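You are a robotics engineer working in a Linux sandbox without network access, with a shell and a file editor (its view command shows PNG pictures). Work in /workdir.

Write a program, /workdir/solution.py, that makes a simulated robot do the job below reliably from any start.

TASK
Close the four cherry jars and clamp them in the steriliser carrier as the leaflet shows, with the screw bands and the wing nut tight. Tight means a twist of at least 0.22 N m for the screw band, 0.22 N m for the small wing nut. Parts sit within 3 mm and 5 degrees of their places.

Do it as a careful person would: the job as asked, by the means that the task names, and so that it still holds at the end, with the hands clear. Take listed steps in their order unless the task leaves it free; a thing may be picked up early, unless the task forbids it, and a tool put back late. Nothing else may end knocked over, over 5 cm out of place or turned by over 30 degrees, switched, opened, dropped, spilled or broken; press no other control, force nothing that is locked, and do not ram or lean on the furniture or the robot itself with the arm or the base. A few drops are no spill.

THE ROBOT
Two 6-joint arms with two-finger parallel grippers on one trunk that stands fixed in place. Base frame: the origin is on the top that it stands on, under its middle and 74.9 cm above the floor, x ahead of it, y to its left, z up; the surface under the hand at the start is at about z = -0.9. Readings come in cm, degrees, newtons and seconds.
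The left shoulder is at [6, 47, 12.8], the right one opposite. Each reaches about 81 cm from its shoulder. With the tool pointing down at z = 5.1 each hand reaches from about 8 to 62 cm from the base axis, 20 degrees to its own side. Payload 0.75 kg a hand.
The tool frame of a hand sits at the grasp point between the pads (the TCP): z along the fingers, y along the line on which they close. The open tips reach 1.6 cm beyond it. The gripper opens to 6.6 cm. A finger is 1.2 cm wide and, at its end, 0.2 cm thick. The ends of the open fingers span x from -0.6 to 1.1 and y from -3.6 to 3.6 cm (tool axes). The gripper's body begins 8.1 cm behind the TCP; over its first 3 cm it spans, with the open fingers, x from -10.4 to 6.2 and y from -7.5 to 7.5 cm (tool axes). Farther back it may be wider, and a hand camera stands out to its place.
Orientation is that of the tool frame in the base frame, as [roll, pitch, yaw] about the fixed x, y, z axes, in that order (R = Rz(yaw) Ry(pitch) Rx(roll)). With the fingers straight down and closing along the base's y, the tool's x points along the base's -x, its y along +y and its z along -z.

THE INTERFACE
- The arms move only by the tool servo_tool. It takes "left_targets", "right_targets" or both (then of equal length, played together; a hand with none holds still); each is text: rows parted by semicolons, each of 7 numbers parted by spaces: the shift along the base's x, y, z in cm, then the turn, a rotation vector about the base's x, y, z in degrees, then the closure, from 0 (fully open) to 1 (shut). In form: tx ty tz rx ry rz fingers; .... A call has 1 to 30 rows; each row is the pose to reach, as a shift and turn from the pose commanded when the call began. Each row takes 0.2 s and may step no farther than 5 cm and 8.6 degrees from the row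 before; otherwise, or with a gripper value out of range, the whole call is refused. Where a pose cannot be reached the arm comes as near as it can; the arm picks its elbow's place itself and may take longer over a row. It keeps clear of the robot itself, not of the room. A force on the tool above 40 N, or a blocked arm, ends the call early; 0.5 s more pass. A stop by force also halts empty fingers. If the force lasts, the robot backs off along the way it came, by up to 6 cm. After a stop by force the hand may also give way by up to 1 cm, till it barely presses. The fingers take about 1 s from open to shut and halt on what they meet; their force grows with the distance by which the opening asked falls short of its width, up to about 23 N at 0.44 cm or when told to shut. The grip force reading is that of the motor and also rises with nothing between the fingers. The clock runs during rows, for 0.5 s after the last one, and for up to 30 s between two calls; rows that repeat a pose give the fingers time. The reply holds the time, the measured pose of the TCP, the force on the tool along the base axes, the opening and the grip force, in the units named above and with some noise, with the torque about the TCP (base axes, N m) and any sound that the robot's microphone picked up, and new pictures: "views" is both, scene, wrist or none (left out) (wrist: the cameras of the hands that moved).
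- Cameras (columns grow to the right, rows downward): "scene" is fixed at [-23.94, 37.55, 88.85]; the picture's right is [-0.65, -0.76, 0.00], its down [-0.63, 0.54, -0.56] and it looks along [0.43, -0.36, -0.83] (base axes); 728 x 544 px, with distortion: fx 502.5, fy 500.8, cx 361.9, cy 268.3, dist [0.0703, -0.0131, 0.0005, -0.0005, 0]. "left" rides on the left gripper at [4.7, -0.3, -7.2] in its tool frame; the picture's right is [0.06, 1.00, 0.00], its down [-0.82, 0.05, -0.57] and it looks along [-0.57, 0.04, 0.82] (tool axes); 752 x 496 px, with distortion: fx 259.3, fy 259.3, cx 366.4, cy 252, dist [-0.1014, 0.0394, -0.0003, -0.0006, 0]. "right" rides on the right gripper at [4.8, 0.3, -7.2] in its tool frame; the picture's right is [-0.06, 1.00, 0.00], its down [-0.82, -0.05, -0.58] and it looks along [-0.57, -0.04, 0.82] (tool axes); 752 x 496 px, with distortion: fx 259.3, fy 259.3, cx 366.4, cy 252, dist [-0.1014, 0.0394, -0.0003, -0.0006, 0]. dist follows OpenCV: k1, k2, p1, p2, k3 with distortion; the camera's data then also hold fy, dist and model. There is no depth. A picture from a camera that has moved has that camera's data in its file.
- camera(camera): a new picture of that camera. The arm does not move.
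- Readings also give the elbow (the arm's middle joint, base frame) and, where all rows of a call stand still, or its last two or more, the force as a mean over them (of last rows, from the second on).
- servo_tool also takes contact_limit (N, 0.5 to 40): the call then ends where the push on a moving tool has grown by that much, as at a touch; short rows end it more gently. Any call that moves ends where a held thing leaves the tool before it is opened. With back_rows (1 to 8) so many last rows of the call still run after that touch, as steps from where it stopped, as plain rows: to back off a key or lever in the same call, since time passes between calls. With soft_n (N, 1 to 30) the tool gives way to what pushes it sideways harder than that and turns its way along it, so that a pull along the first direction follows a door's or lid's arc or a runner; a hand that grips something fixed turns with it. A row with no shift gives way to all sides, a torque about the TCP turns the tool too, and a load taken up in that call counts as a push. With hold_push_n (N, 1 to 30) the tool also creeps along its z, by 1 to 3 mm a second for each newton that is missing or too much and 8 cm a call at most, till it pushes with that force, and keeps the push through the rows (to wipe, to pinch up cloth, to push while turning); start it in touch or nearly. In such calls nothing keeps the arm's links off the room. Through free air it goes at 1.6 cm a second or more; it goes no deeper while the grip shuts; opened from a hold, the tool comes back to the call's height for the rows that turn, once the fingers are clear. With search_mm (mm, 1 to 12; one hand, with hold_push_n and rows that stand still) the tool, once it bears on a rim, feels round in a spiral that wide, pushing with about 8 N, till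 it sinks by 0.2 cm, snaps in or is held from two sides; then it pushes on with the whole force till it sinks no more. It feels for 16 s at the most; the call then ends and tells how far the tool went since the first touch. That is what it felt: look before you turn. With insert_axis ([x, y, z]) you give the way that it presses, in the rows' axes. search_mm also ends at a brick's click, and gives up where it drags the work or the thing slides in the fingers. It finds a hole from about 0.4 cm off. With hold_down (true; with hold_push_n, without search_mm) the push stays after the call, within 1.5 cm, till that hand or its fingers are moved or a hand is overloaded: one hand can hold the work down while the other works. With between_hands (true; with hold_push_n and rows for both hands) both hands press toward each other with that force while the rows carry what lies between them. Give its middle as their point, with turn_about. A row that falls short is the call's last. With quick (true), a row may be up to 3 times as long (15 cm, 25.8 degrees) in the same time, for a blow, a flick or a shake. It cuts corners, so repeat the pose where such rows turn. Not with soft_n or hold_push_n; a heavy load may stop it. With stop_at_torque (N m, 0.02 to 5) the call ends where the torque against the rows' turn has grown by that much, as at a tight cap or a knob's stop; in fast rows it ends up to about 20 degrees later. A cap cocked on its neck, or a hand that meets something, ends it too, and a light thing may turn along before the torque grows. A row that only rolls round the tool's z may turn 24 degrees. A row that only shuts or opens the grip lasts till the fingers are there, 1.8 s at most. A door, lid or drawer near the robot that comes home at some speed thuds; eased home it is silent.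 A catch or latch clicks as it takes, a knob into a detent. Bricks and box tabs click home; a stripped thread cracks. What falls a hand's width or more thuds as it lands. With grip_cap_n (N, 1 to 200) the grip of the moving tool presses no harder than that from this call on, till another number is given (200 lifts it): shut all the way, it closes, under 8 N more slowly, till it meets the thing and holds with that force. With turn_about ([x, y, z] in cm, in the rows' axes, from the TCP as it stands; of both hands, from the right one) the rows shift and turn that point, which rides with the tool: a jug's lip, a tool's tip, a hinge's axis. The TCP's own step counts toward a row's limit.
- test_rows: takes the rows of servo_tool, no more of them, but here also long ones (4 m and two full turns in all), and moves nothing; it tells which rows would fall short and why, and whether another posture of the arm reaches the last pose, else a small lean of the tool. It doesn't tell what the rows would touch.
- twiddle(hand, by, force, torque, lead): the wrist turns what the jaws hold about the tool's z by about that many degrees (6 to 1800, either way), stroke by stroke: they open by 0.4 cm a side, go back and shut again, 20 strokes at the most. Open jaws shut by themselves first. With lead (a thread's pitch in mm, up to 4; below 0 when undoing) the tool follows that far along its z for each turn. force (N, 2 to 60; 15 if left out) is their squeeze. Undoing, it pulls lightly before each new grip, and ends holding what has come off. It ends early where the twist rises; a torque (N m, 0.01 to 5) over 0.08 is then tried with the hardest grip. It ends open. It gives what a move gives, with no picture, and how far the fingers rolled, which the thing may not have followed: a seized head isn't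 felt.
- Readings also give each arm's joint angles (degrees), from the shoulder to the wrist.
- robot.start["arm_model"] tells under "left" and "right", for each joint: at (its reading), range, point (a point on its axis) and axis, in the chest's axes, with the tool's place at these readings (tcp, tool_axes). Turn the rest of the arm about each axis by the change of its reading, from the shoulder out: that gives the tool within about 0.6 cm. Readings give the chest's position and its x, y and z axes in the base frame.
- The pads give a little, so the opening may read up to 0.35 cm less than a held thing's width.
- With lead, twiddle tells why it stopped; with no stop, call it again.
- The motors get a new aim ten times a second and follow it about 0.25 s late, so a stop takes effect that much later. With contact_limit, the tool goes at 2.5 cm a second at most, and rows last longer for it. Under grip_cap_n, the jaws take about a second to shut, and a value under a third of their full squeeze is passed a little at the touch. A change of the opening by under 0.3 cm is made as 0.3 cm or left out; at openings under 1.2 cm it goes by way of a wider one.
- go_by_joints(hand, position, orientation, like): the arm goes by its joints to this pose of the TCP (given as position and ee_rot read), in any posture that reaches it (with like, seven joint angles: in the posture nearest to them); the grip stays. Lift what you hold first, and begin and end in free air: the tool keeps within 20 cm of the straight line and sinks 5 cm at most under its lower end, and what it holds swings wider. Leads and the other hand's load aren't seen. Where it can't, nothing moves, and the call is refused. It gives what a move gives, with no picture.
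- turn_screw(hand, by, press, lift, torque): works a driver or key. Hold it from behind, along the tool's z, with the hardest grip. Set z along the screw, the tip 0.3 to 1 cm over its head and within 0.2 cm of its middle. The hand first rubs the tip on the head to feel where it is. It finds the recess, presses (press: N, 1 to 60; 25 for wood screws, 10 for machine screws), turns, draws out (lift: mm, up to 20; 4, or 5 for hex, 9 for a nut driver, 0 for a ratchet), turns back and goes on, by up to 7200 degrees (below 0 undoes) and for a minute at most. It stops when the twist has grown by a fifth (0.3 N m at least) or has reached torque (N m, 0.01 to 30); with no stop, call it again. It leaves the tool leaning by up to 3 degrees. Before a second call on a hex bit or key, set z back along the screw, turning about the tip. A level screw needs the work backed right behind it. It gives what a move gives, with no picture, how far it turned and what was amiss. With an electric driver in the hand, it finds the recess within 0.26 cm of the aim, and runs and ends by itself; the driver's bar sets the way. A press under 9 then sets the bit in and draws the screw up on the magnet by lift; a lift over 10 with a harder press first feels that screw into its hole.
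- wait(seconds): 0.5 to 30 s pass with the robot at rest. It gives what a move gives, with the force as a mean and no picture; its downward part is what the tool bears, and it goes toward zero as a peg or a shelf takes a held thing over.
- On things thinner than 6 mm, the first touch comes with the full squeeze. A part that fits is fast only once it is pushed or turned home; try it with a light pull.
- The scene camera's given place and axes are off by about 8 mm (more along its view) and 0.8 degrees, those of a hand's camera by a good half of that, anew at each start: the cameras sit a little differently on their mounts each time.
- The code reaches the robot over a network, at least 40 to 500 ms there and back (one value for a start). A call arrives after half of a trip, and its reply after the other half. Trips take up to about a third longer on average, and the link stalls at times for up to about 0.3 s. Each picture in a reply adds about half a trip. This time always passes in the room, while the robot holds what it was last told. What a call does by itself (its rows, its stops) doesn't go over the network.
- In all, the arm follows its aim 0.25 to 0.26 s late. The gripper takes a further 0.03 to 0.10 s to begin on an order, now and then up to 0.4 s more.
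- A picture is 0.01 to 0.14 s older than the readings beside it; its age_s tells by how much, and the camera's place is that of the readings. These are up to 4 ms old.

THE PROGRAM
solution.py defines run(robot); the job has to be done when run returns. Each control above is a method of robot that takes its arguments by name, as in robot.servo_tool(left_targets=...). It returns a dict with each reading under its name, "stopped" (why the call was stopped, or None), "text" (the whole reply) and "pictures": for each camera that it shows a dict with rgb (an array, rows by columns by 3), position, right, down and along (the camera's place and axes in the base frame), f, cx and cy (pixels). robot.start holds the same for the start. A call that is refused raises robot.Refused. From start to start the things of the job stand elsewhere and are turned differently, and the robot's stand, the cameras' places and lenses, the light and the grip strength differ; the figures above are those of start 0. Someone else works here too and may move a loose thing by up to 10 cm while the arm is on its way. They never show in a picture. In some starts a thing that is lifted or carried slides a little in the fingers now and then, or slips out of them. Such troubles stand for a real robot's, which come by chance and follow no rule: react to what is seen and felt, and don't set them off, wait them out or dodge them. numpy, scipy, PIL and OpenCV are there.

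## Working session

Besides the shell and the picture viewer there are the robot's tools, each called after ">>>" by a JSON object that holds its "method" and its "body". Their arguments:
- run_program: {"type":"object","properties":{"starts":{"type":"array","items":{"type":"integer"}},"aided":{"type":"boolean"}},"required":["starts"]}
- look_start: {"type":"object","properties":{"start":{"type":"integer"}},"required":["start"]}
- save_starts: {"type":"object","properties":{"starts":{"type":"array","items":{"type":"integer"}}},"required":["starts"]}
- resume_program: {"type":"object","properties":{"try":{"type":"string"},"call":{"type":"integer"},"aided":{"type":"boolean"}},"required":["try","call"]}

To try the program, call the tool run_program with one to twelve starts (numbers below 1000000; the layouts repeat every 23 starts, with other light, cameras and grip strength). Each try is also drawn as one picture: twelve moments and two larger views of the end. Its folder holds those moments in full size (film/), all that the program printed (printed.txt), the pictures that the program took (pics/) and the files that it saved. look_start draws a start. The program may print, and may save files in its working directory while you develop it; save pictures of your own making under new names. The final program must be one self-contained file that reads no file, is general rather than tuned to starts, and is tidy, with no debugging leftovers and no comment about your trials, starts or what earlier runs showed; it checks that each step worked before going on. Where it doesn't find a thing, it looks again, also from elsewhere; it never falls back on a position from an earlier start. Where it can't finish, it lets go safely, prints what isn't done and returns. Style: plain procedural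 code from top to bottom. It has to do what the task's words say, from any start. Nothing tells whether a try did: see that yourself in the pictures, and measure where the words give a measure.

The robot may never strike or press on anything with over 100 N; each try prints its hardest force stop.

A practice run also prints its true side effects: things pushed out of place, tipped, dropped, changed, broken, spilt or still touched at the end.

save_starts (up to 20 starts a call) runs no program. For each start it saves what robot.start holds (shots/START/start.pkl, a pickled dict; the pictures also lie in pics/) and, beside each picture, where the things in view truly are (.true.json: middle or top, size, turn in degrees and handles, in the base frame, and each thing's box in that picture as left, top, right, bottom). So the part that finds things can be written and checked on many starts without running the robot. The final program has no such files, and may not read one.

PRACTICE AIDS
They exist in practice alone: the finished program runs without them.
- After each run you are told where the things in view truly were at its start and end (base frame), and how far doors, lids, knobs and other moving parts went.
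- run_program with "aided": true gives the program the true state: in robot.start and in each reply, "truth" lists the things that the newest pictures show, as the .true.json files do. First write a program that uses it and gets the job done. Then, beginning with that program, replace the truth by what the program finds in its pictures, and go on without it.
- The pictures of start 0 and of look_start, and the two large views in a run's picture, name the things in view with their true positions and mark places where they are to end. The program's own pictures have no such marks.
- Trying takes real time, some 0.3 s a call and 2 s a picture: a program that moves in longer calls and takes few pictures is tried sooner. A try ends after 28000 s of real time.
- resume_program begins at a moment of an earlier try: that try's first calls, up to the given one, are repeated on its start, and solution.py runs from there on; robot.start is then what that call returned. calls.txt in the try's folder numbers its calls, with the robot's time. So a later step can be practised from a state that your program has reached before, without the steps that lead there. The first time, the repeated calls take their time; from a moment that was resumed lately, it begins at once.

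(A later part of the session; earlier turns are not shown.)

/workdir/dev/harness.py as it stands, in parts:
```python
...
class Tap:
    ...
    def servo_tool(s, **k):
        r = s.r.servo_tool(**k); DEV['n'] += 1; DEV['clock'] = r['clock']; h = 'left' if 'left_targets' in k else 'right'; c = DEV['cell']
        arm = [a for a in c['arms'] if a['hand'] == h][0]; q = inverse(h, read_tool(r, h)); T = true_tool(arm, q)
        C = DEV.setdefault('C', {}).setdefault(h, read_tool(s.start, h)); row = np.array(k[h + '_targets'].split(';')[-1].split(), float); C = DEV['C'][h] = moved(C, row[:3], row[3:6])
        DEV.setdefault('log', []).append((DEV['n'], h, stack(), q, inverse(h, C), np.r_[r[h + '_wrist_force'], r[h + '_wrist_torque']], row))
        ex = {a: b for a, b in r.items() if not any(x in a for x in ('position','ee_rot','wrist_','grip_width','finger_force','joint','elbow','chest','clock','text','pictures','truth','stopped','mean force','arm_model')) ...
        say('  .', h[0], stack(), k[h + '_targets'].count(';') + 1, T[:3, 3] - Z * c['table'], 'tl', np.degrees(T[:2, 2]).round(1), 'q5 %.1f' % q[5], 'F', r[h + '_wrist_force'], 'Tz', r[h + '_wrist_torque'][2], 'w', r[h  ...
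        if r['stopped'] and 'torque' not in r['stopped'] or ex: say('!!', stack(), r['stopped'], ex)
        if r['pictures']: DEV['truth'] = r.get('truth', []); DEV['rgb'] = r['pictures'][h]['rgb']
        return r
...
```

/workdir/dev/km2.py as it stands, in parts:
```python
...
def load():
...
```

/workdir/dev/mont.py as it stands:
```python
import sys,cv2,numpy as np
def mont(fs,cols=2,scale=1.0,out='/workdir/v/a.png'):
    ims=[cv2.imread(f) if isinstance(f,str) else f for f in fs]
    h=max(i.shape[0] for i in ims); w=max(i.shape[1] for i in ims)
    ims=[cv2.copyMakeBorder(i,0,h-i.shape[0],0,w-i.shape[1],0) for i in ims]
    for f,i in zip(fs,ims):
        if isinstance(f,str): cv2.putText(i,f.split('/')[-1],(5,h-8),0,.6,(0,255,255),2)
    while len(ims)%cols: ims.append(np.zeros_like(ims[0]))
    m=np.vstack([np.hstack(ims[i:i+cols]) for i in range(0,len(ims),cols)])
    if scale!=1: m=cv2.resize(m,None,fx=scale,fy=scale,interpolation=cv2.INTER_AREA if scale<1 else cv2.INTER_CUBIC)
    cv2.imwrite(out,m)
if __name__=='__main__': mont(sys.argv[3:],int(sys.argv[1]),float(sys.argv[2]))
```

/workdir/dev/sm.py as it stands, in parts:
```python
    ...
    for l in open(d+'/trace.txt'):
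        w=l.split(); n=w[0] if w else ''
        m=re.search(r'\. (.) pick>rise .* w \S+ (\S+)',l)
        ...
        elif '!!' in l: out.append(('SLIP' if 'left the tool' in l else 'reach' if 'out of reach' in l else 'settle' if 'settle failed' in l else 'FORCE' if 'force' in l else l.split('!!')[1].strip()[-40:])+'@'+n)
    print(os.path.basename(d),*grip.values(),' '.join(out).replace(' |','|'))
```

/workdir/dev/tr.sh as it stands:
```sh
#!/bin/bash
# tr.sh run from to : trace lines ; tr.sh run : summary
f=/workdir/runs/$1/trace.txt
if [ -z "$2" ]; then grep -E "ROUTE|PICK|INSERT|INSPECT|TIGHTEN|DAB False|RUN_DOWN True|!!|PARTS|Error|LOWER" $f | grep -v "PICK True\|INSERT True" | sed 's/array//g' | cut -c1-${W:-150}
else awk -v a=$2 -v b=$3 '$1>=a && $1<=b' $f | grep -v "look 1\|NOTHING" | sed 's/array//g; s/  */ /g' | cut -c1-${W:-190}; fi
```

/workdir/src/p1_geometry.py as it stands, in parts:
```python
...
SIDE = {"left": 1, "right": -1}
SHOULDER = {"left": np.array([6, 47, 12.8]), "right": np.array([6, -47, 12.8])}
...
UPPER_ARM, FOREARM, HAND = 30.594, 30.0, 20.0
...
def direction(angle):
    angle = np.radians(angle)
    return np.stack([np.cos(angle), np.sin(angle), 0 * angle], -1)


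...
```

```bash
cd /workdir; python3 dev/sm.py 029; grep -E "PARTS" runs/029_start11/trace.txt | sed 's/  */ /g' | cut -c1-420 | head -3
```

```text
029_start1 25 25 |Jl0|Jl0|Jl0|Jl0|Sr0|Sr0 SLIP@169 noinsert@170 survey|Sr0|Sl0|Sl0 SLIP@255 nopick@257 survey|Sl0|Br0 35|Br0 36|Bl16 36|Br8 34|Cl0 low1.70 low1.70 low1.65|Nl0 41
029_start9 33 31 |Jl0|Jl0|Jl0|Jl0 d d d d|Sr0|Sl0|Sr8 SLIP@235 survey|Sr8|Sr24|Br0 36|Br8 34|Bl24 36|Bl24 36|Cl0 low1.65|Nl0 41
029_start11 33 33 |Jl0|Jl0|Jl0|Jl0|Sr0|Sr0|Sl0|Sr8|Br0 36|Br0 29 30 35|Br8 36|Bl8 34|Cl0|NRELAY nopick@742 survey|NRELAY nopick@771 survey|NRELAY reach@799 reach@801 settle@801 nopick@803 survey|NRELAY nopick@830 survey|NRELAY nopick@857 survey|NRELAY survey|NRELAY survey
029_start14 24 23 |Jl0|Jl0|Jl0|Jl16|Sl0|Sr8|Sr16|Sl32|Br8 37|Bl8 35|Bl0 36|Br16 38|Cl0 SLIP@731 survey|Cl0|Nl0 42
029_start15 33 32 |Jl0 d d|Jl0|Jl8  arm so far': '41 N', 'stops so far': 1}@117  arm so far': '41 N', 'stops so far': 1}@118  arm so far': '41 N', 'stops so far': 1}@119  arm so far': '41 N', 'stops so far': 1}@120  arm so far': '41 N', 'stops so far': 1}@121  arm so far': '41 N', 'stops so far': 1}@122  arm so far': '41 N', 'stops so far': 1}@123  arm so far': '41 N', 'stops so far': 1}@124  arm so far': '41 N', 'stops so far': 1}@125  arm so far': '41 N', 'stops so far': 1}@126  arm so far': '41 N', 'stops so far': 1}@127  arm so far': '41 N', 'stops so far': 1}@128  arm so far': '41 N', 'stops so far': 1}@129  arm so far': '41 N', 'stops so far': 1}@130  arm so far': '41 N', 'stops so far': 1}@131  arm so far': '41 N', 'stops so far': 1}@132  arm so far': '41 N', 'stops so far': 1}@133  arm so far': '41 N', 'stops so far': 1}@134  arm so far': '41 N', 'stops so far': 1}@135  arm so far': '41 N', 'stops so far': 1}@136  arm so far': '41 N',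 'stops so far': 1}@137  arm so far': '41 N', 'stops so far': 1}@138  arm so far': '41 N', 'stops so far': 1}@139  arm so far': '41 N', 'stops so far': 1}@140  arm so far': '41 N', 'stops so far': 1}@141  arm so far': '41 N', 'stops so far': 1}@142  arm so far': '41 N', 'stops so far': 1}@143  arm so far': '41 N', 'stops so far': 1}@144  arm so far': '41 N', 'stops so far': 1}@145  arm so far': '41 N', 'stops so far': 1}@146  arm so far': '41 N', 'stops so far': 1}@147  arm so far': '41 N', 'stops so far': 1}@148  arm so far': '41 N', 'stops so far': 1}@149  arm so far': '41 N', 'stops so far': 1}@150  arm so far': '41 N', 'stops so far': 1}@151  arm so far': '41 N', 'stops so far': 1}@152  arm so far': '41 N', 'stops so far': 1}@153  arm so far': '41 N', 'stops so far': 1}@154  arm so far': '41 N', 'stops so far': 1}@155  arm so far': '41 N', 'stops so far': 1}@156  arm so far': '41 N', 'stops so far': 1}@157  arm so far': '41 N', 'stops so far': 1}@158  arm so far': '41 N', 'stops so far': 1}@159  arm so far': '41 N', 'stops so far': 1}@160  arm so far': '41 N', 'stops so far': 1}@161  arm so far': '41 N', 'stops so far': 1}@162  arm so far': '41 N', 'stops so far': 1}@163  arm so far': '41 N', 'stops so far': 1}@164  arm so far': '41 N', 'stops so far': 1}@165  arm so far': '41 N', 'stops so far': 1}@166  arm so far': '41 N', 'stops so far': 1}@167  arm so far': '41 N', 'stops so far': 1}@168  arm so far': '41 N', 'stops so far': 1}@169  arm so far': '41 N', 'stops so far': 1}@170  arm so far': '41 N', 'stops so far': 1}@171  arm so far': '41 N', 'stops so far': 1}@172  arm so far': '41 N', 'stops so far': 1}@173  arm so far': '41 N', 'stops so far': 1}@174|Jr24  arm so far': '41 N', 'stops so far': 1}@175  arm so far': '41 N', 'stops so far': 1}@176  arm so far': '41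 N', 'stops so far': 1}@177  arm so far': '41 N', 'stops so far': 1}@178  arm so far': '41 N', 'stops so far': 1}@179  arm so far': '41 N', 'stops so far': 1}@180  arm so far': '41 N', 'stops so far': 1}@181  arm so far': '41 N', 'stops so far': 1}@182  arm so far': '41 N', 'stops so far': 1}@183  arm so far': '41 N', 'stops so far': 1}@184  arm so far': '41 N', 'stops so far': 1}@185  arm so far': '41 N', 'stops so far': 1}@186  arm so far': '41 N', 'stops so far': 1}@187  arm so far': '41 N', 'stops so far': 1}@188  arm so far': '41 N', 'stops so far': 1}@189  arm so far': '41 N', 'stops so far': 1}@190  arm so far': '41 N', 'stops so far': 1}@191  arm so far': '41 N', 'stops so far': 1}@192  arm so far': '41 N', 'stops so far': 1}@193  arm so far': '41 N', 'stops so far': 1}@194  arm so far': '41 N', 'stops so far': 1}@195  arm so far': '41 N', 'stops so far': 1}@196  arm so far': '41 N', 'stops so far': 1}@197  arm so far': '41 N', 'stops so far': 1}@198  arm so far': '41 N', 'stops so far': 1}@199  arm so far': '41 N', 'stops so far': 1}@200|Sr0  arm so far': '41 N', 'stops so far': 1}@201  arm so far': '41 N', 'stops so far': 1}@202  arm so far': '41 N', 'stops so far': 1}@203  arm so far': '41 N', 'stops so far': 1}@204  arm so far': '41 N', 'stops so far': 1}@205  arm so far': '41 N', 'stops so far': 1}@206  arm so far': '41 N', 'stops so far': 1}@207  arm so far': '41 N', 'stops so far': 1}@208  arm so far': '41 N', 'stops so far': 1}@209  arm so far': '41 N', 'stops so far': 1}@210  arm so far': '41 N', 'stops so far': 1}@211  arm so far': '41 N', 'stops so far': 1}@212  arm so far': '41 N', 'stops so far': 1}@213  arm so far': '41 N', 'stops so far': 1}@214  arm so far': '41 N', 'stops so far': 1}@215  arm so far': '41 N', 'stops so far': 1}@216  arm so far':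 '41 N', 'stops so far': 1}@217  arm so far': '41 N', 'stops so far': 1}@218  arm so far': '41 N', 'stops so far': 1}@219  arm so far': '41 N', 'stops so far': 1}@220  arm so far': '41 N', 'stops so far': 1}@221  arm so far': '41 N', 'stops so far': 1}@222  arm so far': '41 N', 'stops so far': 1}@223  arm so far': '41 N', 'stops so far': 1}@224  arm so far': '41 N', 'stops so far': 1}@225  arm so far': '41 N', 'stops so far': 1}@226|Sr0  arm so far': '41 N', 'stops so far': 1}@227  arm so far': '41 N', 'stops so far': 1}@228  arm so far': '41 N', 'stops so far': 1}@229  arm so far': '41 N', 'stops so far': 1}@230  arm so far': '41 N', 'stops so far': 1}@231  arm so far': '41 N', 'stops so far': 1}@232  arm so far': '41 N', 'stops so far': 1}@233  arm so far': '41 N', 'stops so far': 1}@234  arm so far': '41 N', 'stops so far': 1}@235  arm so far': '41 N', 'stops so far': 1}@236  arm so far': '41 N', 'stops so far': 1}@237  arm so far': '41 N', 'stops so far': 1}@238  arm so far': '41 N', 'stops so far': 1}@239  arm so far': '41 N', 'stops so far': 1}@240  arm so far': '41 N', 'stops so far': 1}@241  arm so far': '41 N', 'stops so far': 1}@242  arm so far': '41 N', 'stops so far': 1}@243  arm so far': '41 N', 'stops so far': 1}@244  arm so far': '41 N', 'stops so far': 1}@245  arm so far': '41 N', 'stops so far': 1}@246  arm so far': '41 N', 'stops so far': 1}@247  arm so far': '41 N', 'stops so far': 1}@248  arm so far': '41 N', 'stops so far': 1}@249  arm so far': '41 N', 'stops so far': 1}@250  arm so far': '41 N', 'stops so far': 1}@251|Sr0  arm so far': '41 N', 'stops so far': 1}@252  arm so far': '41 N', 'stops so far': 1}@253  arm so far': '41 N', 'stops so far': 1}@254  arm so far': '41 N', 'stops so far': 1}@255  arm so far': '41 N', 'stops so far': 1}@256  arm so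 far': '41 N', 'stops so far': 1}@257  arm so far': '41 N', 'stops so far': 1}@258  arm so far': '41 N', 'stops so far': 1}@259  arm so far': '41 N', 'stops so far': 1}@260  arm so far': '41 N', 'stops so far': 1}@261  arm so far': '41 N', 'stops so far': 1}@262  arm so far': '41 N', 'stops so far': 1}@263  arm so far': '41 N', 'stops so far': 1}@264  arm so far': '41 N', 'stops so far': 1}@265  arm so far': '41 N', 'stops so far': 1}@266  arm so far': '41 N', 'stops so far': 1}@267  arm so far': '41 N', 'stops so far': 1}@268  arm so far': '41 N', 'stops so far': 1}@269  arm so far': '41 N', 'stops so far': 1}@270  arm so far': '41 N', 'stops so far': 1}@271  arm so far': '41 N', 'stops so far': 1}@272  arm so far': '41 N', 'stops so far': 1}@273|Sr0  arm so far': '41 N', 'stops so far': 1}@274  arm so far': '41 N', 'stops so far': 1}@275  arm so far': '41 N', 'stops so far': 1}@276  arm so far': '41 N', 'stops so far': 1}@277  arm so far': '41 N', 'stops so far': 1}@278  arm so far': '41 N', 'stops so far': 1}@279  arm so far': '41 N', 'stops so far': 1}@280  arm so far': '41 N', 'stops so far': 1}@281  arm so far': '41 N', 'stops so far': 1}@282  arm so far': '41 N', 'stops so far': 1}@283  arm so far': '41 N', 'stops so far': 1}@284  arm so far': '41 N', 'stops so far': 1}@285  arm so far': '41 N', 'stops so far': 1}@286  arm so far': '41 N', 'stops so far': 1}@287  arm so far': '41 N', 'stops so far': 1}@288  arm so far': '41 N', 'stops so far': 1}@289  arm so far': '41 N', 'stops so far': 1}@290  arm so far': '41 N', 'stops so far': 1}@291  arm so far': '41 N', 'stops so far': 1}@292  arm so far': '41 N', 'stops so far': 1}@293  arm so far': '41 N', 'stops so far': 1}@294  arm so far': '41 N', 'stops so far': 1}@295  arm so far': '41 N', 'stops so far': 1}@296  arm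 so far': '41 N', 'stops so far': 1}@297  arm so far': '41 N', 'stops so far': 1}@298  arm so far': '41 N', 'stops so far': 1}@299|Br0  arm so far': '41 N', 'stops so far': 1}@300  arm so far': '41 N', 'stops so far': 1}@301  arm so far': '41 N', 'stops so far': 1}@302  arm so far': '41 N', 'stops so far': 1}@303  arm so far': '41 N', 'stops so far': 1}@304  arm so far': '41 N', 'stops so far': 1}@305  arm so far': '41 N', 'stops so far': 1}@306  arm so far': '41 N', 'stops so far': 1}@307  arm so far': '41 N', 'stops so far': 1}@308  arm so far': '41 N', 'stops so far': 1}@309  arm so far': '41 N', 'stops so far': 1}@310  arm so far': '41 N', 'stops so far': 1}@311  arm so far': '41 N', 'stops so far': 1}@312  arm so far': '41 N', 'stops so far': 1}@313  arm so far': '41 N', 'stops so far': 1}@314  arm so far': '41 N', 'stops so far': 1}@315  arm so far': '41 N', 'stops so far': 1}@316  arm so far': '41 N', 'stops so far': 1}@317  arm so far': '41 N', 'stops so far': 1}@318  arm so far': '41 N', 'stops so far': 1}@319  arm so far': '41 N', 'stops so far': 1}@320  arm so far': '41 N', 'stops so far': 1}@321  arm so far': '41 N', 'stops so far': 1}@322  arm so far': '41 N', 'stops so far': 1}@323  arm so far': '41 N', 'stops so far': 1}@324  arm so far': '41 N', 'stops so far': 1}@325  arm so far': '41 N', 'stops so far': 1}@326  arm so far': '41 N', 'stops so far': 1}@327  arm so far': '41 N', 'stops so far': 1}@328  arm so far': '41 N', 'stops so far': 1}@329  arm so far': '41 N', 'stops so far': 1}@330  arm so far': '41 N', 'stops so far': 1}@331  arm so far': '41 N', 'stops so far': 1}@332  arm so far': '41 N', 'stops so far': 1}@333  arm so far': '41 N', 'stops so far': 1}@334  arm so far': '41 N', 'stops so far': 1}@335  arm so far': '41 N', 'stops so far': 1}@336  arm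 so far': '41 N', 'stops so far': 1}@337  arm so far': '41 N', 'stops so far': 1}@338  arm so far': '41 N', 'stops so far': 1}@339  arm so far': '41 N', 'stops so far': 1}@340  arm so far': '41 N', 'stops so far': 1}@341  arm so far': '41 N', 'stops so far': 1}@342  arm so far': '41 N', 'stops so far': 1}@343  arm so far': '41 N', 'stops so far': 1}@344  arm so far': '41 N', 'stops so far': 1}@345  arm so far': '41 N', 'stops so far': 1}@346  arm so far': '41 N', 'stops so far': 1}@347  arm so far': '41 N', 'stops so far': 1}@348  arm so far': '41 N', 'stops so far': 1}@349  arm so far': '41 N', 'stops so far': 1}@350  arm so far': '41 N', 'stops so far': 1}@351  arm so far': '41 N', 'stops so far': 1}@352  arm so far': '41 N', 'stops so far': 1}@353  arm so far': '41 N', 'stops so far': 1}@354  arm so far': '41 N', 'stops so far': 1}@355  arm so far': '41 N', 'stops so far': 1}@356  arm so far': '41 N', 'stops so far': 1}@357  arm so far': '41 N', 'stops so far': 1}@358  arm so far': '41 N', 'stops so far': 1}@359  arm so far': '41 N', 'stops so far': 1}@360  arm so far': '41 N', 'stops so far': 1}@361  arm so far': '41 N', 'stops so far': 1}@362  arm so far': '41 N', 'stops so far': 1}@363  arm so far': '41 N', 'stops so far': 1}@364  arm so far': '41 N', 'stops so far': 1}@365  arm so far': '41 N', 'stops so far': 1}@366  arm so far': '41 N', 'stops so far': 1}@367  arm so far': '41 N', 'stops so far': 1}@368  arm so far': '41 N', 'stops so far': 1}@369  arm so far': '41 N', 'stops so far': 1}@370  arm so far': '41 N', 'stops so far': 1}@371  arm so far': '41 N', 'stops so far': 1}@372  arm so far': '41 N', 'stops so far': 1}@373  arm so far': '41 N', 'stops so far': 1}@374  arm so far': '41 N', 'stops so far': 1}@375  arm so far': '41 N', 'stops so far': 1}@376  arm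 so far': '41 N', 'stops so far': 1}@377  arm so far': '41 N', 'stops so far': 1}@378  arm so far': '41 N', 'stops so far': 1}@379  arm so far': '41 N', 'stops so far': 1}@380  arm so far': '41 N', 'stops so far': 1}@381  arm so far': '41 N', 'stops so far': 1}@382  arm so far': '41 N', 'stops so far': 1}@383  arm so far': '41 N', 'stops so far': 1}@384  arm so far': '41 N', 'stops so far': 1}@385  arm so far': '41 N', 'stops so far': 1}@386  arm so far': '41 N', 'stops so far': 1}@387  arm so far': '41 N', 'stops so far': 1}@388  arm so far': '41 N', 'stops so far': 1}@389  arm so far': '41 N', 'stops so far': 1}@390  arm so far': '41 N', 'stops so far': 1}@391  arm so far': '41 N', 'stops so far': 1}@392  arm so far': '41 N', 'stops so far': 1}@393  arm so far': '41 N', 'stops so far': 1}@394  arm so far': '41 N', 'stops so far': 1}@395  arm so far': '41 N', 'stops so far': 1}@396  arm so far': '41 N', 'stops so far': 1}@397  arm so far': '41 N', 'stops so far': 1}@398  arm so far': '41 N', 'stops so far': 1}@399  arm so far': '41 N', 'stops so far': 1}@400  arm so far': '41 N', 'stops so far': 1}@401  arm so far': '41 N', 'stops so far': 1}@402  arm so far': '41 N', 'stops so far': 1}@403  arm so far': '41 N', 'stops so far': 1}@404  arm so far': '41 N', 'stops so far': 1}@405  arm so far': '41 N', 'stops so far': 1}@406  arm so far': '41 N', 'stops so far': 1}@407  arm so far': '41 N', 'stops so far': 1}@408  arm so far': '41 N', 'stops so far': 1}@409  arm so far': '41 N', 'stops so far': 1}@410  arm so far': '41 N', 'stops so far': 1}@411  arm so far': '41 N', 'stops so far': 1}@412  arm so far': '41 N', 'stops so far': 1}@413  arm so far': '41 N', 'stops so far': 1}@414  arm so far': '41 N', 'stops so far': 1}@415  arm so far': '41 N', 'stops so far': 1}@416  arm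 so far': '41 N', 'stops so far': 1}@417  arm so far': '41 N', 'stops so far': 1}@418  arm so far': '41 N', 'stops so far': 1}@419  arm so far': '41 N', 'stops so far': 1}@420  arm so far': '41 N', 'stops so far': 1}@421  arm so far': '41 N', 'stops so far': 1}@422  arm so far': '41 N', 'stops so far': 1}@423  arm so far': '41 N', 'stops so far': 1}@424  arm so far': '41 N', 'stops so far': 1}@425  arm so far': '41 N', 'stops so far': 1}@426  arm so far': '41 N', 'stops so far': 1}@427 36  arm so far': '41 N', 'stops so far': 1}@428  arm so far': '41 N', 'stops so far': 1}@429  arm so far': '41 N', 'stops so far': 1}@430  arm so far': '41 N', 'stops so far': 1}@431|Br0  arm so far': '41 N', 'stops so far'< truncated 18106 characters >1}@834  arm so far': '41 N', 'stops so far': 1}@835 35  arm so far': '41 N', 'stops so far': 1}@836  arm so far': '41 N', 'stops so far': 1}@837  arm so far': '41 N', 'stops so far': 1}@838  arm so far': '41 N', 'stops so far': 1}@839  arm so far': '41 N', 'stops so far': 1}@840|Cl0  arm so far': '41 N', 'stops so far': 1}@841  arm so far': '41 N', 'stops so far': 1}@842  arm so far': '41 N', 'stops so far': 1}@843  arm so far': '41 N', 'stops so far': 1}@844  arm so far': '41 N', 'stops so far': 1}@845  arm so far': '41 N', 'stops so far': 1}@846  arm so far': '41 N', 'stops so far': 1}@847  arm so far': '41 N', 'stops so far': 1}@848  arm so far': '41 N', 'stops so far': 1}@849  arm so far': '41 N', 'stops so far': 1}@850  arm so far': '41 N', 'stops so far': 1}@851  arm so far': '41 N', 'stops so far': 1}@852  arm so far': '41 N', 'stops so far': 1}@853  arm so far': '41 N', 'stops so far': 1}@854  arm so far': '41 N', 'stops so far': 1}@855  arm so far': '41 N', 'stops so far': 1}@856  arm so far': '41 N', 'stops so far': 1}@857  arm so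 far': '41 N', 'stops so far': 1}@858  arm so far': '41 N', 'stops so far': 1}@859  arm so far': '41 N', 'stops so far': 1}@860  arm so far': '41 N', 'stops so far': 1}@861  arm so far': '41 N', 'stops so far': 1}@862  arm so far': '41 N', 'stops so far': 1}@863  arm so far': '41 N', 'stops so far': 1}@864  arm so far': '41 N', 'stops so far': 1}@865  arm so far': '41 N', 'stops so far': 1}@866|Nl0  arm so far': '41 N', 'stops so far': 1}@867  arm so far': '41 N', 'stops so far': 1}@868  arm so far': '41 N', 'stops so far': 1}@869  arm so far': '41 N', 'stops so far': 1}@870  arm so far': '41 N', 'stops so far': 1}@871  arm so far': '41 N', 'stops so far': 1}@872  arm so far': '41 N', 'stops so far': 1}@873  arm so far': '41 N', 'stops so far': 1}@874  arm so far': '41 N', 'stops so far': 1}@875  arm so far': '41 N', 'stops so far': 1}@876  arm so far': '41 N', 'stops so far': 1}@877  arm so far': '41 N', 'stops so far': 1}@878  arm so far': '41 N', 'stops so far': 1}@879  arm so far': '41 N', 'stops so far': 1}@880  arm so far': '41 N', 'stops so far': 1}@881  arm so far': '41 N', 'stops so far': 1}@882  arm so far': '41 N', 'stops so far': 1}@883  arm so far': '41 N', 'stops so far': 1}@884  arm so far': '41 N', 'stops so far': 1}@885  arm so far': '41 N', 'stops so far': 1}@886  arm so far': '41 N', 'stops so far': 1}@887  arm so far': '41 N', 'stops so far': 1}@888  arm so far': '41 N', 'stops so far': 1}@889  arm so far': '41 N', 'stops so far': 1}@890  arm so far': '41 N', 'stops so far': 1}@891  arm so far': '41 N', 'stops so far': 1}@892 d  arm so far': '41 N', 'stops so far': 1}@893  arm so far': '41 N', 'stops so far': 1}@894  arm so far': '41 N', 'stops so far': 1}@895  arm so far': '41 N', 'stops so far': 1}@896  arm so far': '41 N', 'stops so far': 1}@897  arm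 so far': '41 N', 'stops so far': 1}@898  arm so far': '41 N', 'stops so far': 1}@899  arm so far': '41 N', 'stops so far': 1}@900  arm so far': '41 N', 'stops so far': 1}@901  arm so far': '41 N', 'stops so far': 1}@902  arm so far': '41 N', 'stops so far': 1}@903  arm so far': '41 N', 'stops so far': 1}@904  arm so far': '41 N', 'stops so far': 1}@905  arm so far': '41 N', 'stops so far': 1}@906  arm so far': '41 N', 'stops so far': 1}@907  arm so far': '41 N', 'stops so far': 1}@908  arm so far': '41 N', 'stops so far': 1}@909  arm so far': '41 N', 'stops so far': 1}@910  arm so far': '41 N', 'stops so far': 1}@911  arm so far': '41 N', 'stops so far': 1}@912  arm so far': '41 N', 'stops so far': 1}@913  arm so far': '41 N', 'stops so far': 1}@914  arm so far': '41 N', 'stops so far': 1}@915  arm so far': '41 N', 'stops so far': 1}@916  arm so far': '41 N', 'stops so far': 1}@917  arm so far': '41 N', 'stops so far': 1}@918  arm so far': '41 N', 'stops so far': 1}@919  arm so far': '41 N', 'stops so far': 1}@920  arm so far': '41 N', 'stops so far': 1}@921  arm so far': '41 N', 'stops so far': 1}@922  arm so far': '41 N', 'stops so far': 1}@923  arm so far': '41 N', 'stops so far': 1}@924  arm so far': '41 N', 'stops so far': 1}@925  arm so far': '41 N', 'stops so far': 1}@926  arm so far': '41 N', 'stops so far': 1}@927  arm so far': '41 N', 'stops so far': 1}@928  arm so far': '41 N', 'stops so far': 1}@929  arm so far': '41 N', 'stops so far': 1}@930  arm so far': '41 N', 'stops so far': 1}@931  arm so far': '41 N', 'stops so far': 1}@932  arm so far': '41 N', 'stops so far': 1}@933  arm so far': '41 N', 'stops so far': 1}@934  arm so far': '41 N', 'stops so far': 1}@935  arm so far': '41 N', 'stops so far': 1}@936  arm so far': '41 N', 'stops so far': 1}@937  arm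 so far': '41 N', 'stops so far': 1}@938  arm so far': '41 N', 'stops so far': 1}@939  arm so far': '41 N', 'stops so far': 1}@940  arm so far': '41 N', 'stops so far': 1}@941  arm so far': '41 N', 'stops so far': 1}@942  arm so far': '41 N', 'stops so far': 1}@943  arm so far': '41 N', 'stops so far': 1}@944  arm so far': '41 N', 'stops so far': 1}@945  arm so far': '41 N', 'stops so far': 1}@946  arm so far': '41 N', 'stops so far': 1}@947  arm so far': '41 N', 'stops so far': 1}@948  arm so far': '41 N', 'stops so far': 1}@949  arm so far': '41 N', 'stops so far': 1}@950  arm so far': '41 N', 'stops so far': 1}@951  arm so far': '41 N', 'stops so far': 1}@952  arm so far': '41 N', 'stops so far': 1}@953  arm so far': '41 N', 'stops so far': 1}@954  arm so far': '41 N', 'stops so far': 1}@955  arm so far': '41 N', 'stops so far': 1}@956  arm so far': '41 N', 'stops so far': 1}@957  arm so far': '41 N', 'stops so far': 1}@958  arm so far': '41 N', 'stops so far': 1}@959  arm so far': '41 N', 'stops so far': 1}@960  arm so far': '41 N', 'stops so far': 1}@961  arm so far': '41 N', 'stops so far': 1}@962  arm so far': '41 N', 'stops so far': 1}@963  arm so far': '41 N', 'stops so far': 1}@964  arm so far': '41 N', 'stops so far': 1}@965  arm so far': '41 N', 'stops so far': 1}@966  arm so far': '41 N', 'stops so far': 1}@967  arm so far': '41 N', 'stops so far': 1}@968  arm so far': '41 N', 'stops so far': 1}@969  arm so far': '41 N', 'stops so far': 1}@970  arm so far': '41 N', 'stops so far': 1}@971  arm so far': '41 N', 'stops so far': 1}@972  arm so far': '41 N', 'stops so far': 1}@973  arm so far': '41 N', 'stops so far': 1}@974  arm so far': '41 N', 'stops so far': 1}@975  arm so far': '41 N', 'stops so far': 1}@976  arm so far': '41 N', 'stops so far': 1}@977  arm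 so far': '41 N', 'stops so far': 1}@978  arm so far': '41 N', 'stops so far': 1}@979  arm so far': '41 N', 'stops so far': 1}@980  arm so far': '41 N', 'stops so far': 1}@981  arm so far': '41 N', 'stops so far': 1}@982  arm so far': '41 N', 'stops so far': 1}@983  arm so far': '41 N', 'stops so far': 1}@984  arm so far': '41 N', 'stops so far': 1}@985  arm so far': '41 N', 'stops so far': 1}@986  arm so far': '41 N', 'stops so far': 1}@987  arm so far': '41 N', 'stops so far': 1}@988  arm so far': '41 N', 'stops so far': 1}@989  arm so far': '41 N', 'stops so far': 1}@990  arm so far': '41 N', 'stops so far': 1}@991  arm so far': '41 N', 'stops so far': 1}@992  arm so far': '41 N', 'stops so far': 1}@993  arm so far': '41 N', 'stops so far': 1}@994  arm so far': '41 N', 'stops so far': 1}@995  arm so far': '41 N', 'stops so far': 1}@996  arm so far': '41 N', 'stops so far': 1}@997  arm so far': '41 N', 'stops so far': 1}@998  arm so far': '41 N', 'stops so far': 1}@999  arm so far': '41 N', 'stops so far': 1}@1000  arm so far': '41 N', 'stops so far': 1}@1001  arm so far': '41 N', 'stops so far': 1}@1002  arm so far': '41 N', 'stops so far': 1}@1003  arm so far': '41 N', 'stops so far': 1}@1004  arm so far': '41 N', 'stops so far': 1}@1005  arm so far': '41 N', 'stops so far': 1}@1006  arm so far': '41 N', 'stops so far': 1}@1007  arm so far': '41 N', 'stops so far': 1}@1008  arm so far': '41 N', 'stops so far': 1}@1009  arm so far': '41 N', 'stops so far': 1}@1010  arm so far': '41 N', 'stops so far': 1}@1011  arm so far': '41 N', 'stops so far': 1}@1012  arm so far': '41 N', 'stops so far': 1}@1013  arm so far': '41 N', 'stops so far': 1}@1014  arm so far': '41 N', 'stops so far': 1}@1015  arm so far': '41 N', 'stops so far': 1}@1016  arm so far': '41 N', 'stops so far':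 1}@1017  arm so far': '41 N', 'stops so far': 1}@1018  arm so far': '41 N', 'stops so far': 1}@1019  arm so far': '41 N', 'stops so far': 1}@1020  arm so far': '41 N', 'stops so far': 1}@1021  arm so far': '41 N', 'stops so far': 1}@1022  arm so far': '41 N', 'stops so far': 1}@1023  arm so far': '41 N', 'stops so far': 1}@1024  arm so far': '41 N', 'stops so far': 1}@1025  arm so far': '41 N', 'stops so far': 1}@1026  arm so far': '41 N', 'stops so far': 1}@1027  arm so far': '41 N', 'stops so far': 1}@1028  arm so far': '41 N', 'stops so far': 1}@1029  arm so far': '41 N', 'stops so far': 1}@1030  arm so far': '41 N', 'stops so far': 1}@1031  arm so far': '41 N', 'stops so far': 1}@1032  arm so far': '41 N', 'stops so far': 1}@1033  arm so far': '41 N', 'stops so far': 1}@1034  arm so far': '41 N', 'stops so far': 1}@1035  arm so far': '41 N', 'stops so far': 1}@1036  arm so far': '41 N', 'stops so far': 1}@1037  arm so far': '41 N', 'stops so far': 1}@1038  arm so far': '41 N', 'stops so far': 1}@1039  arm so far': '41 N', 'stops so far': 1}@1040  arm so far': '41 N', 'stops so far': 1}@1041  arm so far': '41 N', 'stops so far': 1}@1042  arm so far': '41 N', 'stops so far': 1}@1043  arm so far': '41 N', 'stops so far': 1}@1044  arm so far': '41 N', 'stops so far': 1}@1045  arm so far': '41 N', 'stops so far': 1}@1046  arm so far': '41 N', 'stops so far': 1}@1047  arm so far': '41 N', 'stops so far': 1}@1048  arm so far': '41 N', 'stops so far': 1}@1049  arm so far': '41 N', 'stops so far': 1}@1050  arm so far': '41 N', 'stops so far': 1}@1051  arm so far': '41 N', 'stops so far': 1}@1052  arm so far': '41 N', 'stops so far': 1}@1053  arm so far': '41 N', 'stops so far': 1}@1054  arm so far': '41 N', 'stops so far': 1}@1055  arm so far': '41 N', 'stops so far': 1}@1056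  arm so far': '41 N', 'stops so far': 1}@1057  arm so far': '41 N', 'stops so far': 1}@1058  arm so far': '41 N', 'stops so far': 1}@1059  arm so far': '41 N', 'stops so far': 1}@1060  arm so far': '41 N', 'stops so far': 1}@1061  arm so far': '41 N', 'stops so far': 1}@1062  arm so far': '41 N', 'stops so far': 1}@1063  arm so far': '41 N', 'stops so far': 1}@1064  arm so far': '41 N', 'stops so far': 1}@1065  arm so far': '41 N', 'stops so far': 1}@1066  arm so far': '41 N', 'stops so far': 1}@1067  arm so far': '41 N', 'stops so far': 1}@1068  arm so far': '41 N', 'stops so far': 1}@1069  arm so far': '41 N', 'stops so far': 1}@1070  arm so far': '41 N', 'stops so far': 1}@1071  arm so far': '41 N', 'stops so far': 1}@1072  arm so far': '41 N', 'stops so far': 1}@1073  arm so far': '41 N', 'stops so far': 1}@1074  arm so far': '41 N', 'stops so far': 1}@1075  arm so far': '41 N', 'stops so far': 1}@1076  arm so far': '41 N', 'stops so far': 1}@1077  arm so far': '41 N', 'stops so far': 1}@1078  arm so far': '41 N', 'stops so far': 1}@1079  arm so far': '41 N', 'stops so far': 1}@1080  arm so far': '41 N', 'stops so far': 1}@1081  arm so far': '41 N', 'stops so far': 1}@1082  arm so far': '41 N', 'stops so far': 1}@1083  arm so far': '41 N', 'stops so far': 1}@1084  arm so far': '41 N', 'stops so far': 1}@1085  arm so far': '41 N', 'stops so far': 1}@1086  arm so far': '41 N', 'stops so far': 1}@1087  arm so far': '41 N', 'stops so far': 1}@1088  arm so far': '41 N', 'stops so far': 1}@1089  arm so far': '41 N', 'stops so far': 1}@1090  arm so far': '41 N', 'stops so far': 1}@1091  arm so far': '41 N', 'stops so far': 1}@1092  arm so far': '41 N', 'stops so far': 1}@1093  arm so far': '41 N', 'stops so far': 1}@1094  arm so far': '41 N', 'stops so far': 1}@1095  arm so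 far': '41 N', 'stops so far': 1}@1096  arm so far': '41 N', 'stops so far': 1}@1097  arm so far': '41 N', 'stops so far': 1}@1098  arm so far': '41 N', 'stops so far': 1}@1099  arm so far': '41 N', 'stops so far': 1}@1100  arm so far': '41 N', 'stops so far': 1}@1101  arm so far': '41 N', 'stops so far': 1}@1102  arm so far': '41 N', 'stops so far': 1}@1103  arm so far': '41 N', 'stops so far': 1}@1104  arm so far': '41 N', 'stops so far': 1}@1105  arm so far': '41 N', 'stops so far': 1}@1106  arm so far': '41 N', 'stops so far': 1}@1107  arm so far': '41 N', 'stops so far': 1}@1108  arm so far': '41 N', 'stops so far': 1}@1109  arm so far': '41 N', 'stops so far': 1}@1110  arm so far': '41 N', 'stops so far': 1}@1111  arm so far': '41 N', 'stops so far': 1}@1112  arm so far': '41 N', 'stops so far': 1}@1113  arm so far': '41 N', 'stops so far': 1}@1114  arm so far': '41 N', 'stops so far': 1}@1115  arm so far': '41 N', 'stops so far': 1}@1116  arm so far': '41 N', 'stops so far': 1}@1117  arm so far': '41 N', 'stops so far': 1}@1118  arm so far': '41 N', 'stops so far': 1}@1119  arm so far': '41 N', 'stops so far': 1}@1120  arm so far': '41 N', 'stops so far': 1}@1121 54  arm so far': '41 N', 'stops so far': 1}@1122  arm so far': '41 N', 'stops so far': 1}@1123  arm so far': '41 N', 'stops so far': 1}@1124  arm so far': '41 N', 'stops so far': 1}@1125  arm so far': '41 N', 'stops so far': 1}@1126  arm so far': '41 N', 'stops so far': 1}@1127  arm so far': '41 N', 'stops so far': 1}@1128  arm so far': '41 N', 'stops so far': 1}@1129  arm so far': '41 N', 'stops so far': 1}@1130
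029_start16 33 33 |Jl0|Jl0|Jl0 nopick@98 survey|Jl0|Jr16|Sr0|Sr0|Sr0 d d d d|Sr0|Br0 37|Br0 38|Br0 36|Br0 36|Cl0|Nl0 40
029_start17 25 25 |Jl0|Jl0 d|Jl0|Jl0|Sr0|Sr0|Sl0|Sr0 d|Br0 36|Br0 37|Br0 27 31 28|Br8 09 34|Cl16 low1.62|Nl0 38 44
029_start18 26 26 |Jl0|Jl0|Jl0|Jl0|Sr0|Sl8|Sr0|Sl16|Br0 low0.40 30 29 37|Br0 28 31 34|Br16 34|Bl24 27 35|Cl0 low1.57 low1.59|Nl0 reach@924 settle@924 nopick@926 survey|Nl0 45
029_start19 28 29 |Jl0|Jl0|Jr0|Jl0|Sr0|Sr0|Sr0|Sl8|Br0 34|Br0 39|Br0 35|Br16 34|Cl0 low1.60 low1.62 low1.62 low1.59 low1.61|Nl0 06 18 unseen@1062
029_start20 27 27 |Jl0|Jl0|Jl0|Jl0 d d|Sr0 nopick@158 survey|Sr0 SLIP@195 noinsert@197 survey|Sl0|Sr0|Sr8|Sr24|Br0 35|Bl8 34|Br8 36|Br24 36|Cl0 low1.52|Nl0 d 45
029_start21 26 |Jl0|Jl0|Jl8|Jr32 nopick@127 survey|Jl16 nopick@157 survey|Jr40 nopick@186 survey|Jl16 low1.45 low1.00 low0.45 unseen@261 survey survey survey survey
029_start22 33 33 |Jl0|Jl0|Jl0|Jl0|Sr0|Sr0|Sl16|Sr16|Br0 35|Br0 35|Br16 36|Br16 38|Cl0 low1.61 low1.62 low1.65 low1.63 low1.50|Nl0 40
50 t92 PARTS cpu 12.3 [('leaflet', 63.6, -8.0), ('stopper', 43.4, 5.0), ('stopper', 50.0, -7.6), ('stopper', 45.2, -30.2), ('stopper', 13.6, -27.6), ('cross', 48.4, 20.6), ('jar', 27.6, 19.0), ('jar', 26.6, 27.4), ('jar', 41.2, 42.4), ('jar', 16.8, 21.8), ('band', 37.2, -41.4), ('band', 37.8, -13.4), ('band', 26.4, -16.6), ('band', 13.2, -4.8), ('nut', 17.6, 39.0)]
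767 t1082 PARTS cpu 8.3 [('leaflet', 63.6, -8.0), ('nut', 17.6, 39.2)]
796 t1143 PARTS cpu 8.0 [('leaflet', 63.4, -7.0), ('nut', 17.6, 39.0)]
```

```bash
cd /workdir && grep -m1 "so far" runs/029_start15/trace.txt | sed 's/  */ /g' | cut -c1-500; sed -i "s/{'hardest[^}]*'stops so far': 1}//" runs/029_start15/trace.txt; sed -i '/!! .* None *$/d' runs/029_start15/trace.txt; sed -i "s/'mean force','arm_model'/'mean force','arm_model','so far'/" dev/harness.py; sed -i "s/.replace(' |','|'))/.replace(' |','|')[:420])/; s/        w=l.split(); n=/        if 'so far' in l: continue\n        w=l.split(); n=/" dev/sm.py; python3 dev/sm.py 029_start15; W=150 dev/tr.sh 029_start15 113 119 | head -20
```

```text
117 t250 . l pick>travel 12 [ 9.26 31.05 19.42] tl [-2.3 7.3] q5 -3.0 F [0.3, 2.7, -2.9] Tz -0.11 w 6.59 0.1 stopped in row 12 (left hand): the arm was blocked (upper arm on something outside); the commanded pose is now the measured one {'the left upper arm leant on something, up to 42 N': '', 'hardest press of base, trunk or arm so far': '41 N', 'stops so far': 1}
029_start15 33 32 |Jl0 d d|Jl0|Jl8|Jr24|Sr0|Sr0|Sr0|Sr0|Br0 36|Br0 36|Br0 37|Br0 35|Cl0|Nl0 d 54
113 t240 . l let_go 1 [32.74 1.38 6.63] tl [0.1 0. ] q5 -57.3 F [2.0, -3.3, 4.0] Tz 0.05 w 5.51 33.0 
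114 t242 . l let_go 2 [32.72 1.37 6.63] tl [0.1 0. ] q5 -57.3 F [-1.8, 1.7, -0.3] Tz -0.02 w 6.59 0.1 
115 t244 . l rise 5 [32.68 1.44 9.58] tl [-0.2 0.4] q5 -57.2 F [0.2, -0.7, -2.8] Tz 0.01 w 6.59 0.1 
116 t245 fit inspect>find_assembly carrier [28.09 -2.81 -0.29] yaw 89 d [-0.03 -0.02 0.03 0.03 0. 0.01] share 0.94 TRUE [27.6, -2.6] -0.2 yaw -91.0 ti
116 t245 fit inspect jar [32.28 1.24 0.47] yaw -1 d [-0.12 -0.04 -0.05 -1.76 1.12 0.02] share 0.82 TRUE [31.9, 1.7] 0.6 yaw -63.0 tilt 0
116 t245 INSPECT jar (([ 4.16, -4.08, 0.75]), ([-0.04, 0.12, -0.05, 1.08, 1.79, 0.02]))
116 t245 ROUTE jar [ 9.2 31.8] merit 2.41 cpu 1.7 left to [23.79 -6.9 ] lean 8 [0.21 0.6 0.45 0.1 0.07 0.25]
117 t250 . l pick>travel 12 [ 9.26 31.05 19.42] tl [-2.3 7.3] q5 -3.0 F [0.3, 2.7, -2.9] Tz -0.11 w 6.59 0.1 stopped in row 12 (left hand): the arm wa
117 t250 !! pick>travel stopped in row 12 (left hand): the arm was blocked (upper arm on something outside); the commanded pose is now the measured on
118 t251 fit pick>close_in jar [ 8.31 31.41 -0.35] yaw -75 d [-0.09 0.61 -0.04 -0. 0. 0.01] share 0.87 TRUE [7.6, 31.3] -0.2 yaw 164.0 tilt 0
119 t253 . l pick>close_in 5 [ 8.75 30.82 9.21] tl [-1.8 7.6] q5 -3.8 F [0.4, -0.9, 2.2] Tz -0.04 w 6.59 0.1 
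```

```bash
cd /workdir/dev && export OMP_NUM_THREADS=1 && cat > t24.py <<'EOF'
import pickle,glob,sys
exec(open('/workdir/src/p1_geometry.py').read())
np.set_printoptions(precision=1,suppress=True,linewidth=200)
for d in sorted(glob.glob('/workdir/runs/%s_*'%sys.argv[1])):
    D=pickle.load(open(d+'/dev.pkl','rb')); o=[]
    for h in SIDE:
        L=[l for l in D['log'] if l[1]==h]; E=np.array([SHOULDER[h]+UPPER_ARM*(direction(l[3][0])*np.sin(np.radians(l[3][1]))+Z*np.cos(np.radians(l[3][1]))) for l in L])
        i=np.argmax(abs(E[:,1])); j=np.argmin(E[:,0]); o.append('%s %d q1=%.0f %s minx %.0f'%(h[0],L[i][0],L[i][3][1],E[i],E[j,0]))
    print(d[-11:],*o)
EOF
python3 t24.py '02[79]'; cd ..; W=200 dev/tr.sh 029_start11 736 742; W=330 dev/tr.sh 029_start11 797 799 | tail -2;  W=300 dev/tr.sh 029_start18 922 924
```

```text
/027_start0 l 51 q1=-20 [ 5.3 57.6 41.5] minx -1 r 5 q1=-12 [  4.5 -53.   42.8] minx -4
/027_start1 l 98 q1=-23 [11.1 57.9 40.9] minx -1 r 403 q1=-12 [  4.5 -53.4  42.7] minx -1
027_start10 l 30 q1=-11 [ 4.6 52.9 42.8] minx -5 r 4 q1=-12 [  4.6 -53.1  42.7] minx -2
027_start11 l 30 q1=-12 [ 4.6 53.  42.8] minx -2 r 152 q1=-15 [  3.1 -54.3  42.4] minx -1
027_start12 l 29 q1=-12 [ 4.6 52.9 42.8] minx -6 r 5 q1=-12 [  4.6 -53.1  42.7] minx -1
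027_start13 l 51 q1=-20 [ 6.4 57.5 41.5] minx -1 r 5 q1=-12 [  4.6 -53.1  42.8] minx -1
/027_start2 l 236 q1=-12 [ 4.3 53.3 42.7] minx -1 r 129 q1=-12 [  4.6 -53.3  42.7] minx -1
/027_start3 l 851 q1=-24 [ 4.6 59.3 40.8] minx -1 r 422 q1=-14 [  3.2 -54.1  42.4] minx -2
/027_start4 l 97 q1=-23 [-2.5 55.7 40.9] minx -3 r 4 q1=-12 [  4.6 -53.1  42.7] minx -1
/027_start7 l 71 q1=-16 [ 6.3 55.4 42.2] minx -5 r 496 q1=-13 [  4.3 -53.5  42.7] minx -1
/027_start8 l 795 q1=-19 [ 6.8 56.8 41.8] minx -7 r 405 q1=-20 [ -0.5 -55.2  41.6] minx -1
/027_start9 l 120 q1=-13 [ 4.3 53.9 42.6] minx -2 r 5 q1=-12 [  4.6 -53.2  42.7] minx -1
/029_start1 l 90 q1=-23 [11.3 57.8 40.9] minx -1 r 710 q1=-20 [ -1.5 -54.4  41.5] minx -2
029_start11 l 29 q1=-12 [ 4.5 53.1 42.7] minx -2 r 137 q1=-15 [  3.  -54.5  42.3] minx -1
029_start14 l 749 q1=-12 [ 4.4 53.2 42.7] minx -4 r 159 q1=-19 [  6.5 -57.   41.7] minx -1
029_start15 l 118 q1=-22 [ 3.5 57.9 41.3] minx -2 r 228 q1=-25 [  7.8 -59.8  40.5] minx -1
029_start16 l 114 q1=-12 [ 4.6 53.1 42.7] minx -2 r 405 q1=-17 [  3.5 -55.5  42.1] minx -5
029_start17 l 863 q1=-23 [-0.1 57.2 41. ] minx -1 r 150 q1=-11 [  5.6 -53.1  42.8] minx -1
029_start18 l 123 q1=-25 [-3.4 55.6 40.6] minx -6 r 931 q1=-12 [  4.6 -53.1  42.7] minx -1
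029_start19 l 30 q1=-11 [ 4.6 52.9 42.8] minx -1 r 4 q1=-12 [  4.6 -53.1  42.7] minx -1
029_start20 l 110 q1=-28 [-4.1 57.2 39.8] minx -4 r 716 q1=-20 [ -1.7 -54.1  41.5] minx -2
029_start21 l 79 q1=-17 [ 1.  54.7 42. ] minx -1 r 189 q1=-12 [  4.7 -53.1  42.8] minx -1
029_start22 l 30 q1=-12 [ 4.5 53.2 42.7] minx -1 r 4 q1=-11 [  4.6 -52.7  42.8] minx -2
/029_start9 l 115 q1=-14 [ 4.3 54.1 42.5] minx -1 r 5 q1=-12 [  4.5 -53.2  42.7] minx -1
736 t1027 . l let_go 2 [27.82 2.87 11.48] tl [-0.2 -0.4] q5 26.0 F [-1.1, 2.6, -1.4] Tz -0.02 w 6.56 0.1 
737 t1028 . l rise 5 [27.8 3.04 15.11] tl [ 0. -0.6] q5 26.2 F [0.9, -0.7, -4.0] Tz -0.05 w 6.56 0.0 
738 t1029 fit inspect>find_assembly carrier [27.98 2.78 -0.4 ] yaw 2 d [-0.02 0.01 0.12 0.11 -0.06 0. ] share 0.65 TRUE [27.8, 2.7] -0.3 yaw -88.0 tilt 0
738 t1029 fit inspect cross [27.96 2.81 8.88] yaw -133 d [-0.01 0.04 -0.02 -0.06 0.69 -0.23] share 0.83 TRUE [27.7, 2.8] 9.0 yaw -43.0 tilt 0
738 t1029 INSPECT cross (([-0.01, 0.05, 9.28]), ([-0.01, 0.05, -0.02, -0.04, 0.69, -0.23]))
738 t1029 ROUTE nut [17.6 39. ] merit -inf cpu 0.3
739 t1041 . l pick>travel 25 [17.57 38.09 15.19] tl [-5. 35.5] q5 -156.6 F [-0.2, -1.6, 2.0] Tz -0.05 w 6.56 0.1 
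740 t1042 fit pick>close_in nut [16.55 40.97 -0.49] yaw 84 d [ 0.15 -0.03 0.02 0. 0. 4.23] share 0.37 TRUE [17.5, 39.0] -0.3 yaw -56.0 tilt 0
741 t1043 . l pick>set_down>let_go 1 [17.57 38.1 15.19] tl [-5. 35.6] q5 -156.6 F [-0.8, 0.8, 0.3] Tz -0.07 w 6.56 0.1 
742 t1044 . l pick>set_down>let_go 2 [17.57 38.1 15.19] tl [-5. 35.6] q5 -156.6 F [-0.8, 0.8, 0.4] Tz -0.05 w 6.56 0.1 
742 t1044 PICK False
799 t1164 . l pick>close_in 5 [17.77 38.71 10.36] tl [-6.4 29.7] q5 -158.5 F [0.5, 0.4, 1.7] Tz -0.12 w 6.56 0.0 {'left hand out of reach, approached as far as the arm can': "row 2 (row 2: the arm would meet the robot's body; short by 1.3 cm and 0.0 degrees)"}
799 t1164 !! pick>close_in None {'left hand out of reach, approached as far as the arm can': "row 2 (row 2: the arm would meet the robot's body; short by 1.3 cm and 0.0 degrees)"}
922 t1446 fit pick>close_in nut [23.54 50.05 -0.95] yaw 70 d [-0.04 0. 0.06 0. 0.01 -0.59] share 0.92 TRUE [23.5, 49.8] -0.7 yaw 71.0 tilt 0
923 t1447 . l pick>close_in>settle 2 [23.53 50.24 5.67] tl [0.8 0. ] q5 -77.5 F [3.9, -0.9, -1.0] Tz 0.03 w 6.58 0.1 
924 t1448 . l pick>close_in>settle 4 [23.6 50.28 2.55] tl [ 0. -0.] q5 -78.2 F [0.5, 1.5, 1.9] Tz -0.06 w 6.58 0.1 {'left hand out of reach, approached as far as the arm can': "row 3 (row 3: the arm would meet the robot's body; short by 0.7 cm and 0.0 degrees)"}
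924 t1448 !! pick>close_in>settle None {'left hand out of reach, approached as far as the arm can': "row 3 (row 3: the arm would meet the robot's body; short by 0.7 cm and 0.0 degrees)"}
924 t1448 !! settle failed pick>close_in
```

```bash
cd /workdir && ls shots | tr '\n' ' '; python3 dev/mont.py 3 0.62 shots/15/pics/000_scene.png shots/11/pics/000_scene.png shots/18/pics/000_scene.png shots/21/pics/000_scene.png shots/14/pics/000_scene.png shots/3/pics/000_scene.png
```

```text
0 1 10 11 12 13 14 15 16 17 18 19 2 20 21 22 3 4 6 7 8 9 
```

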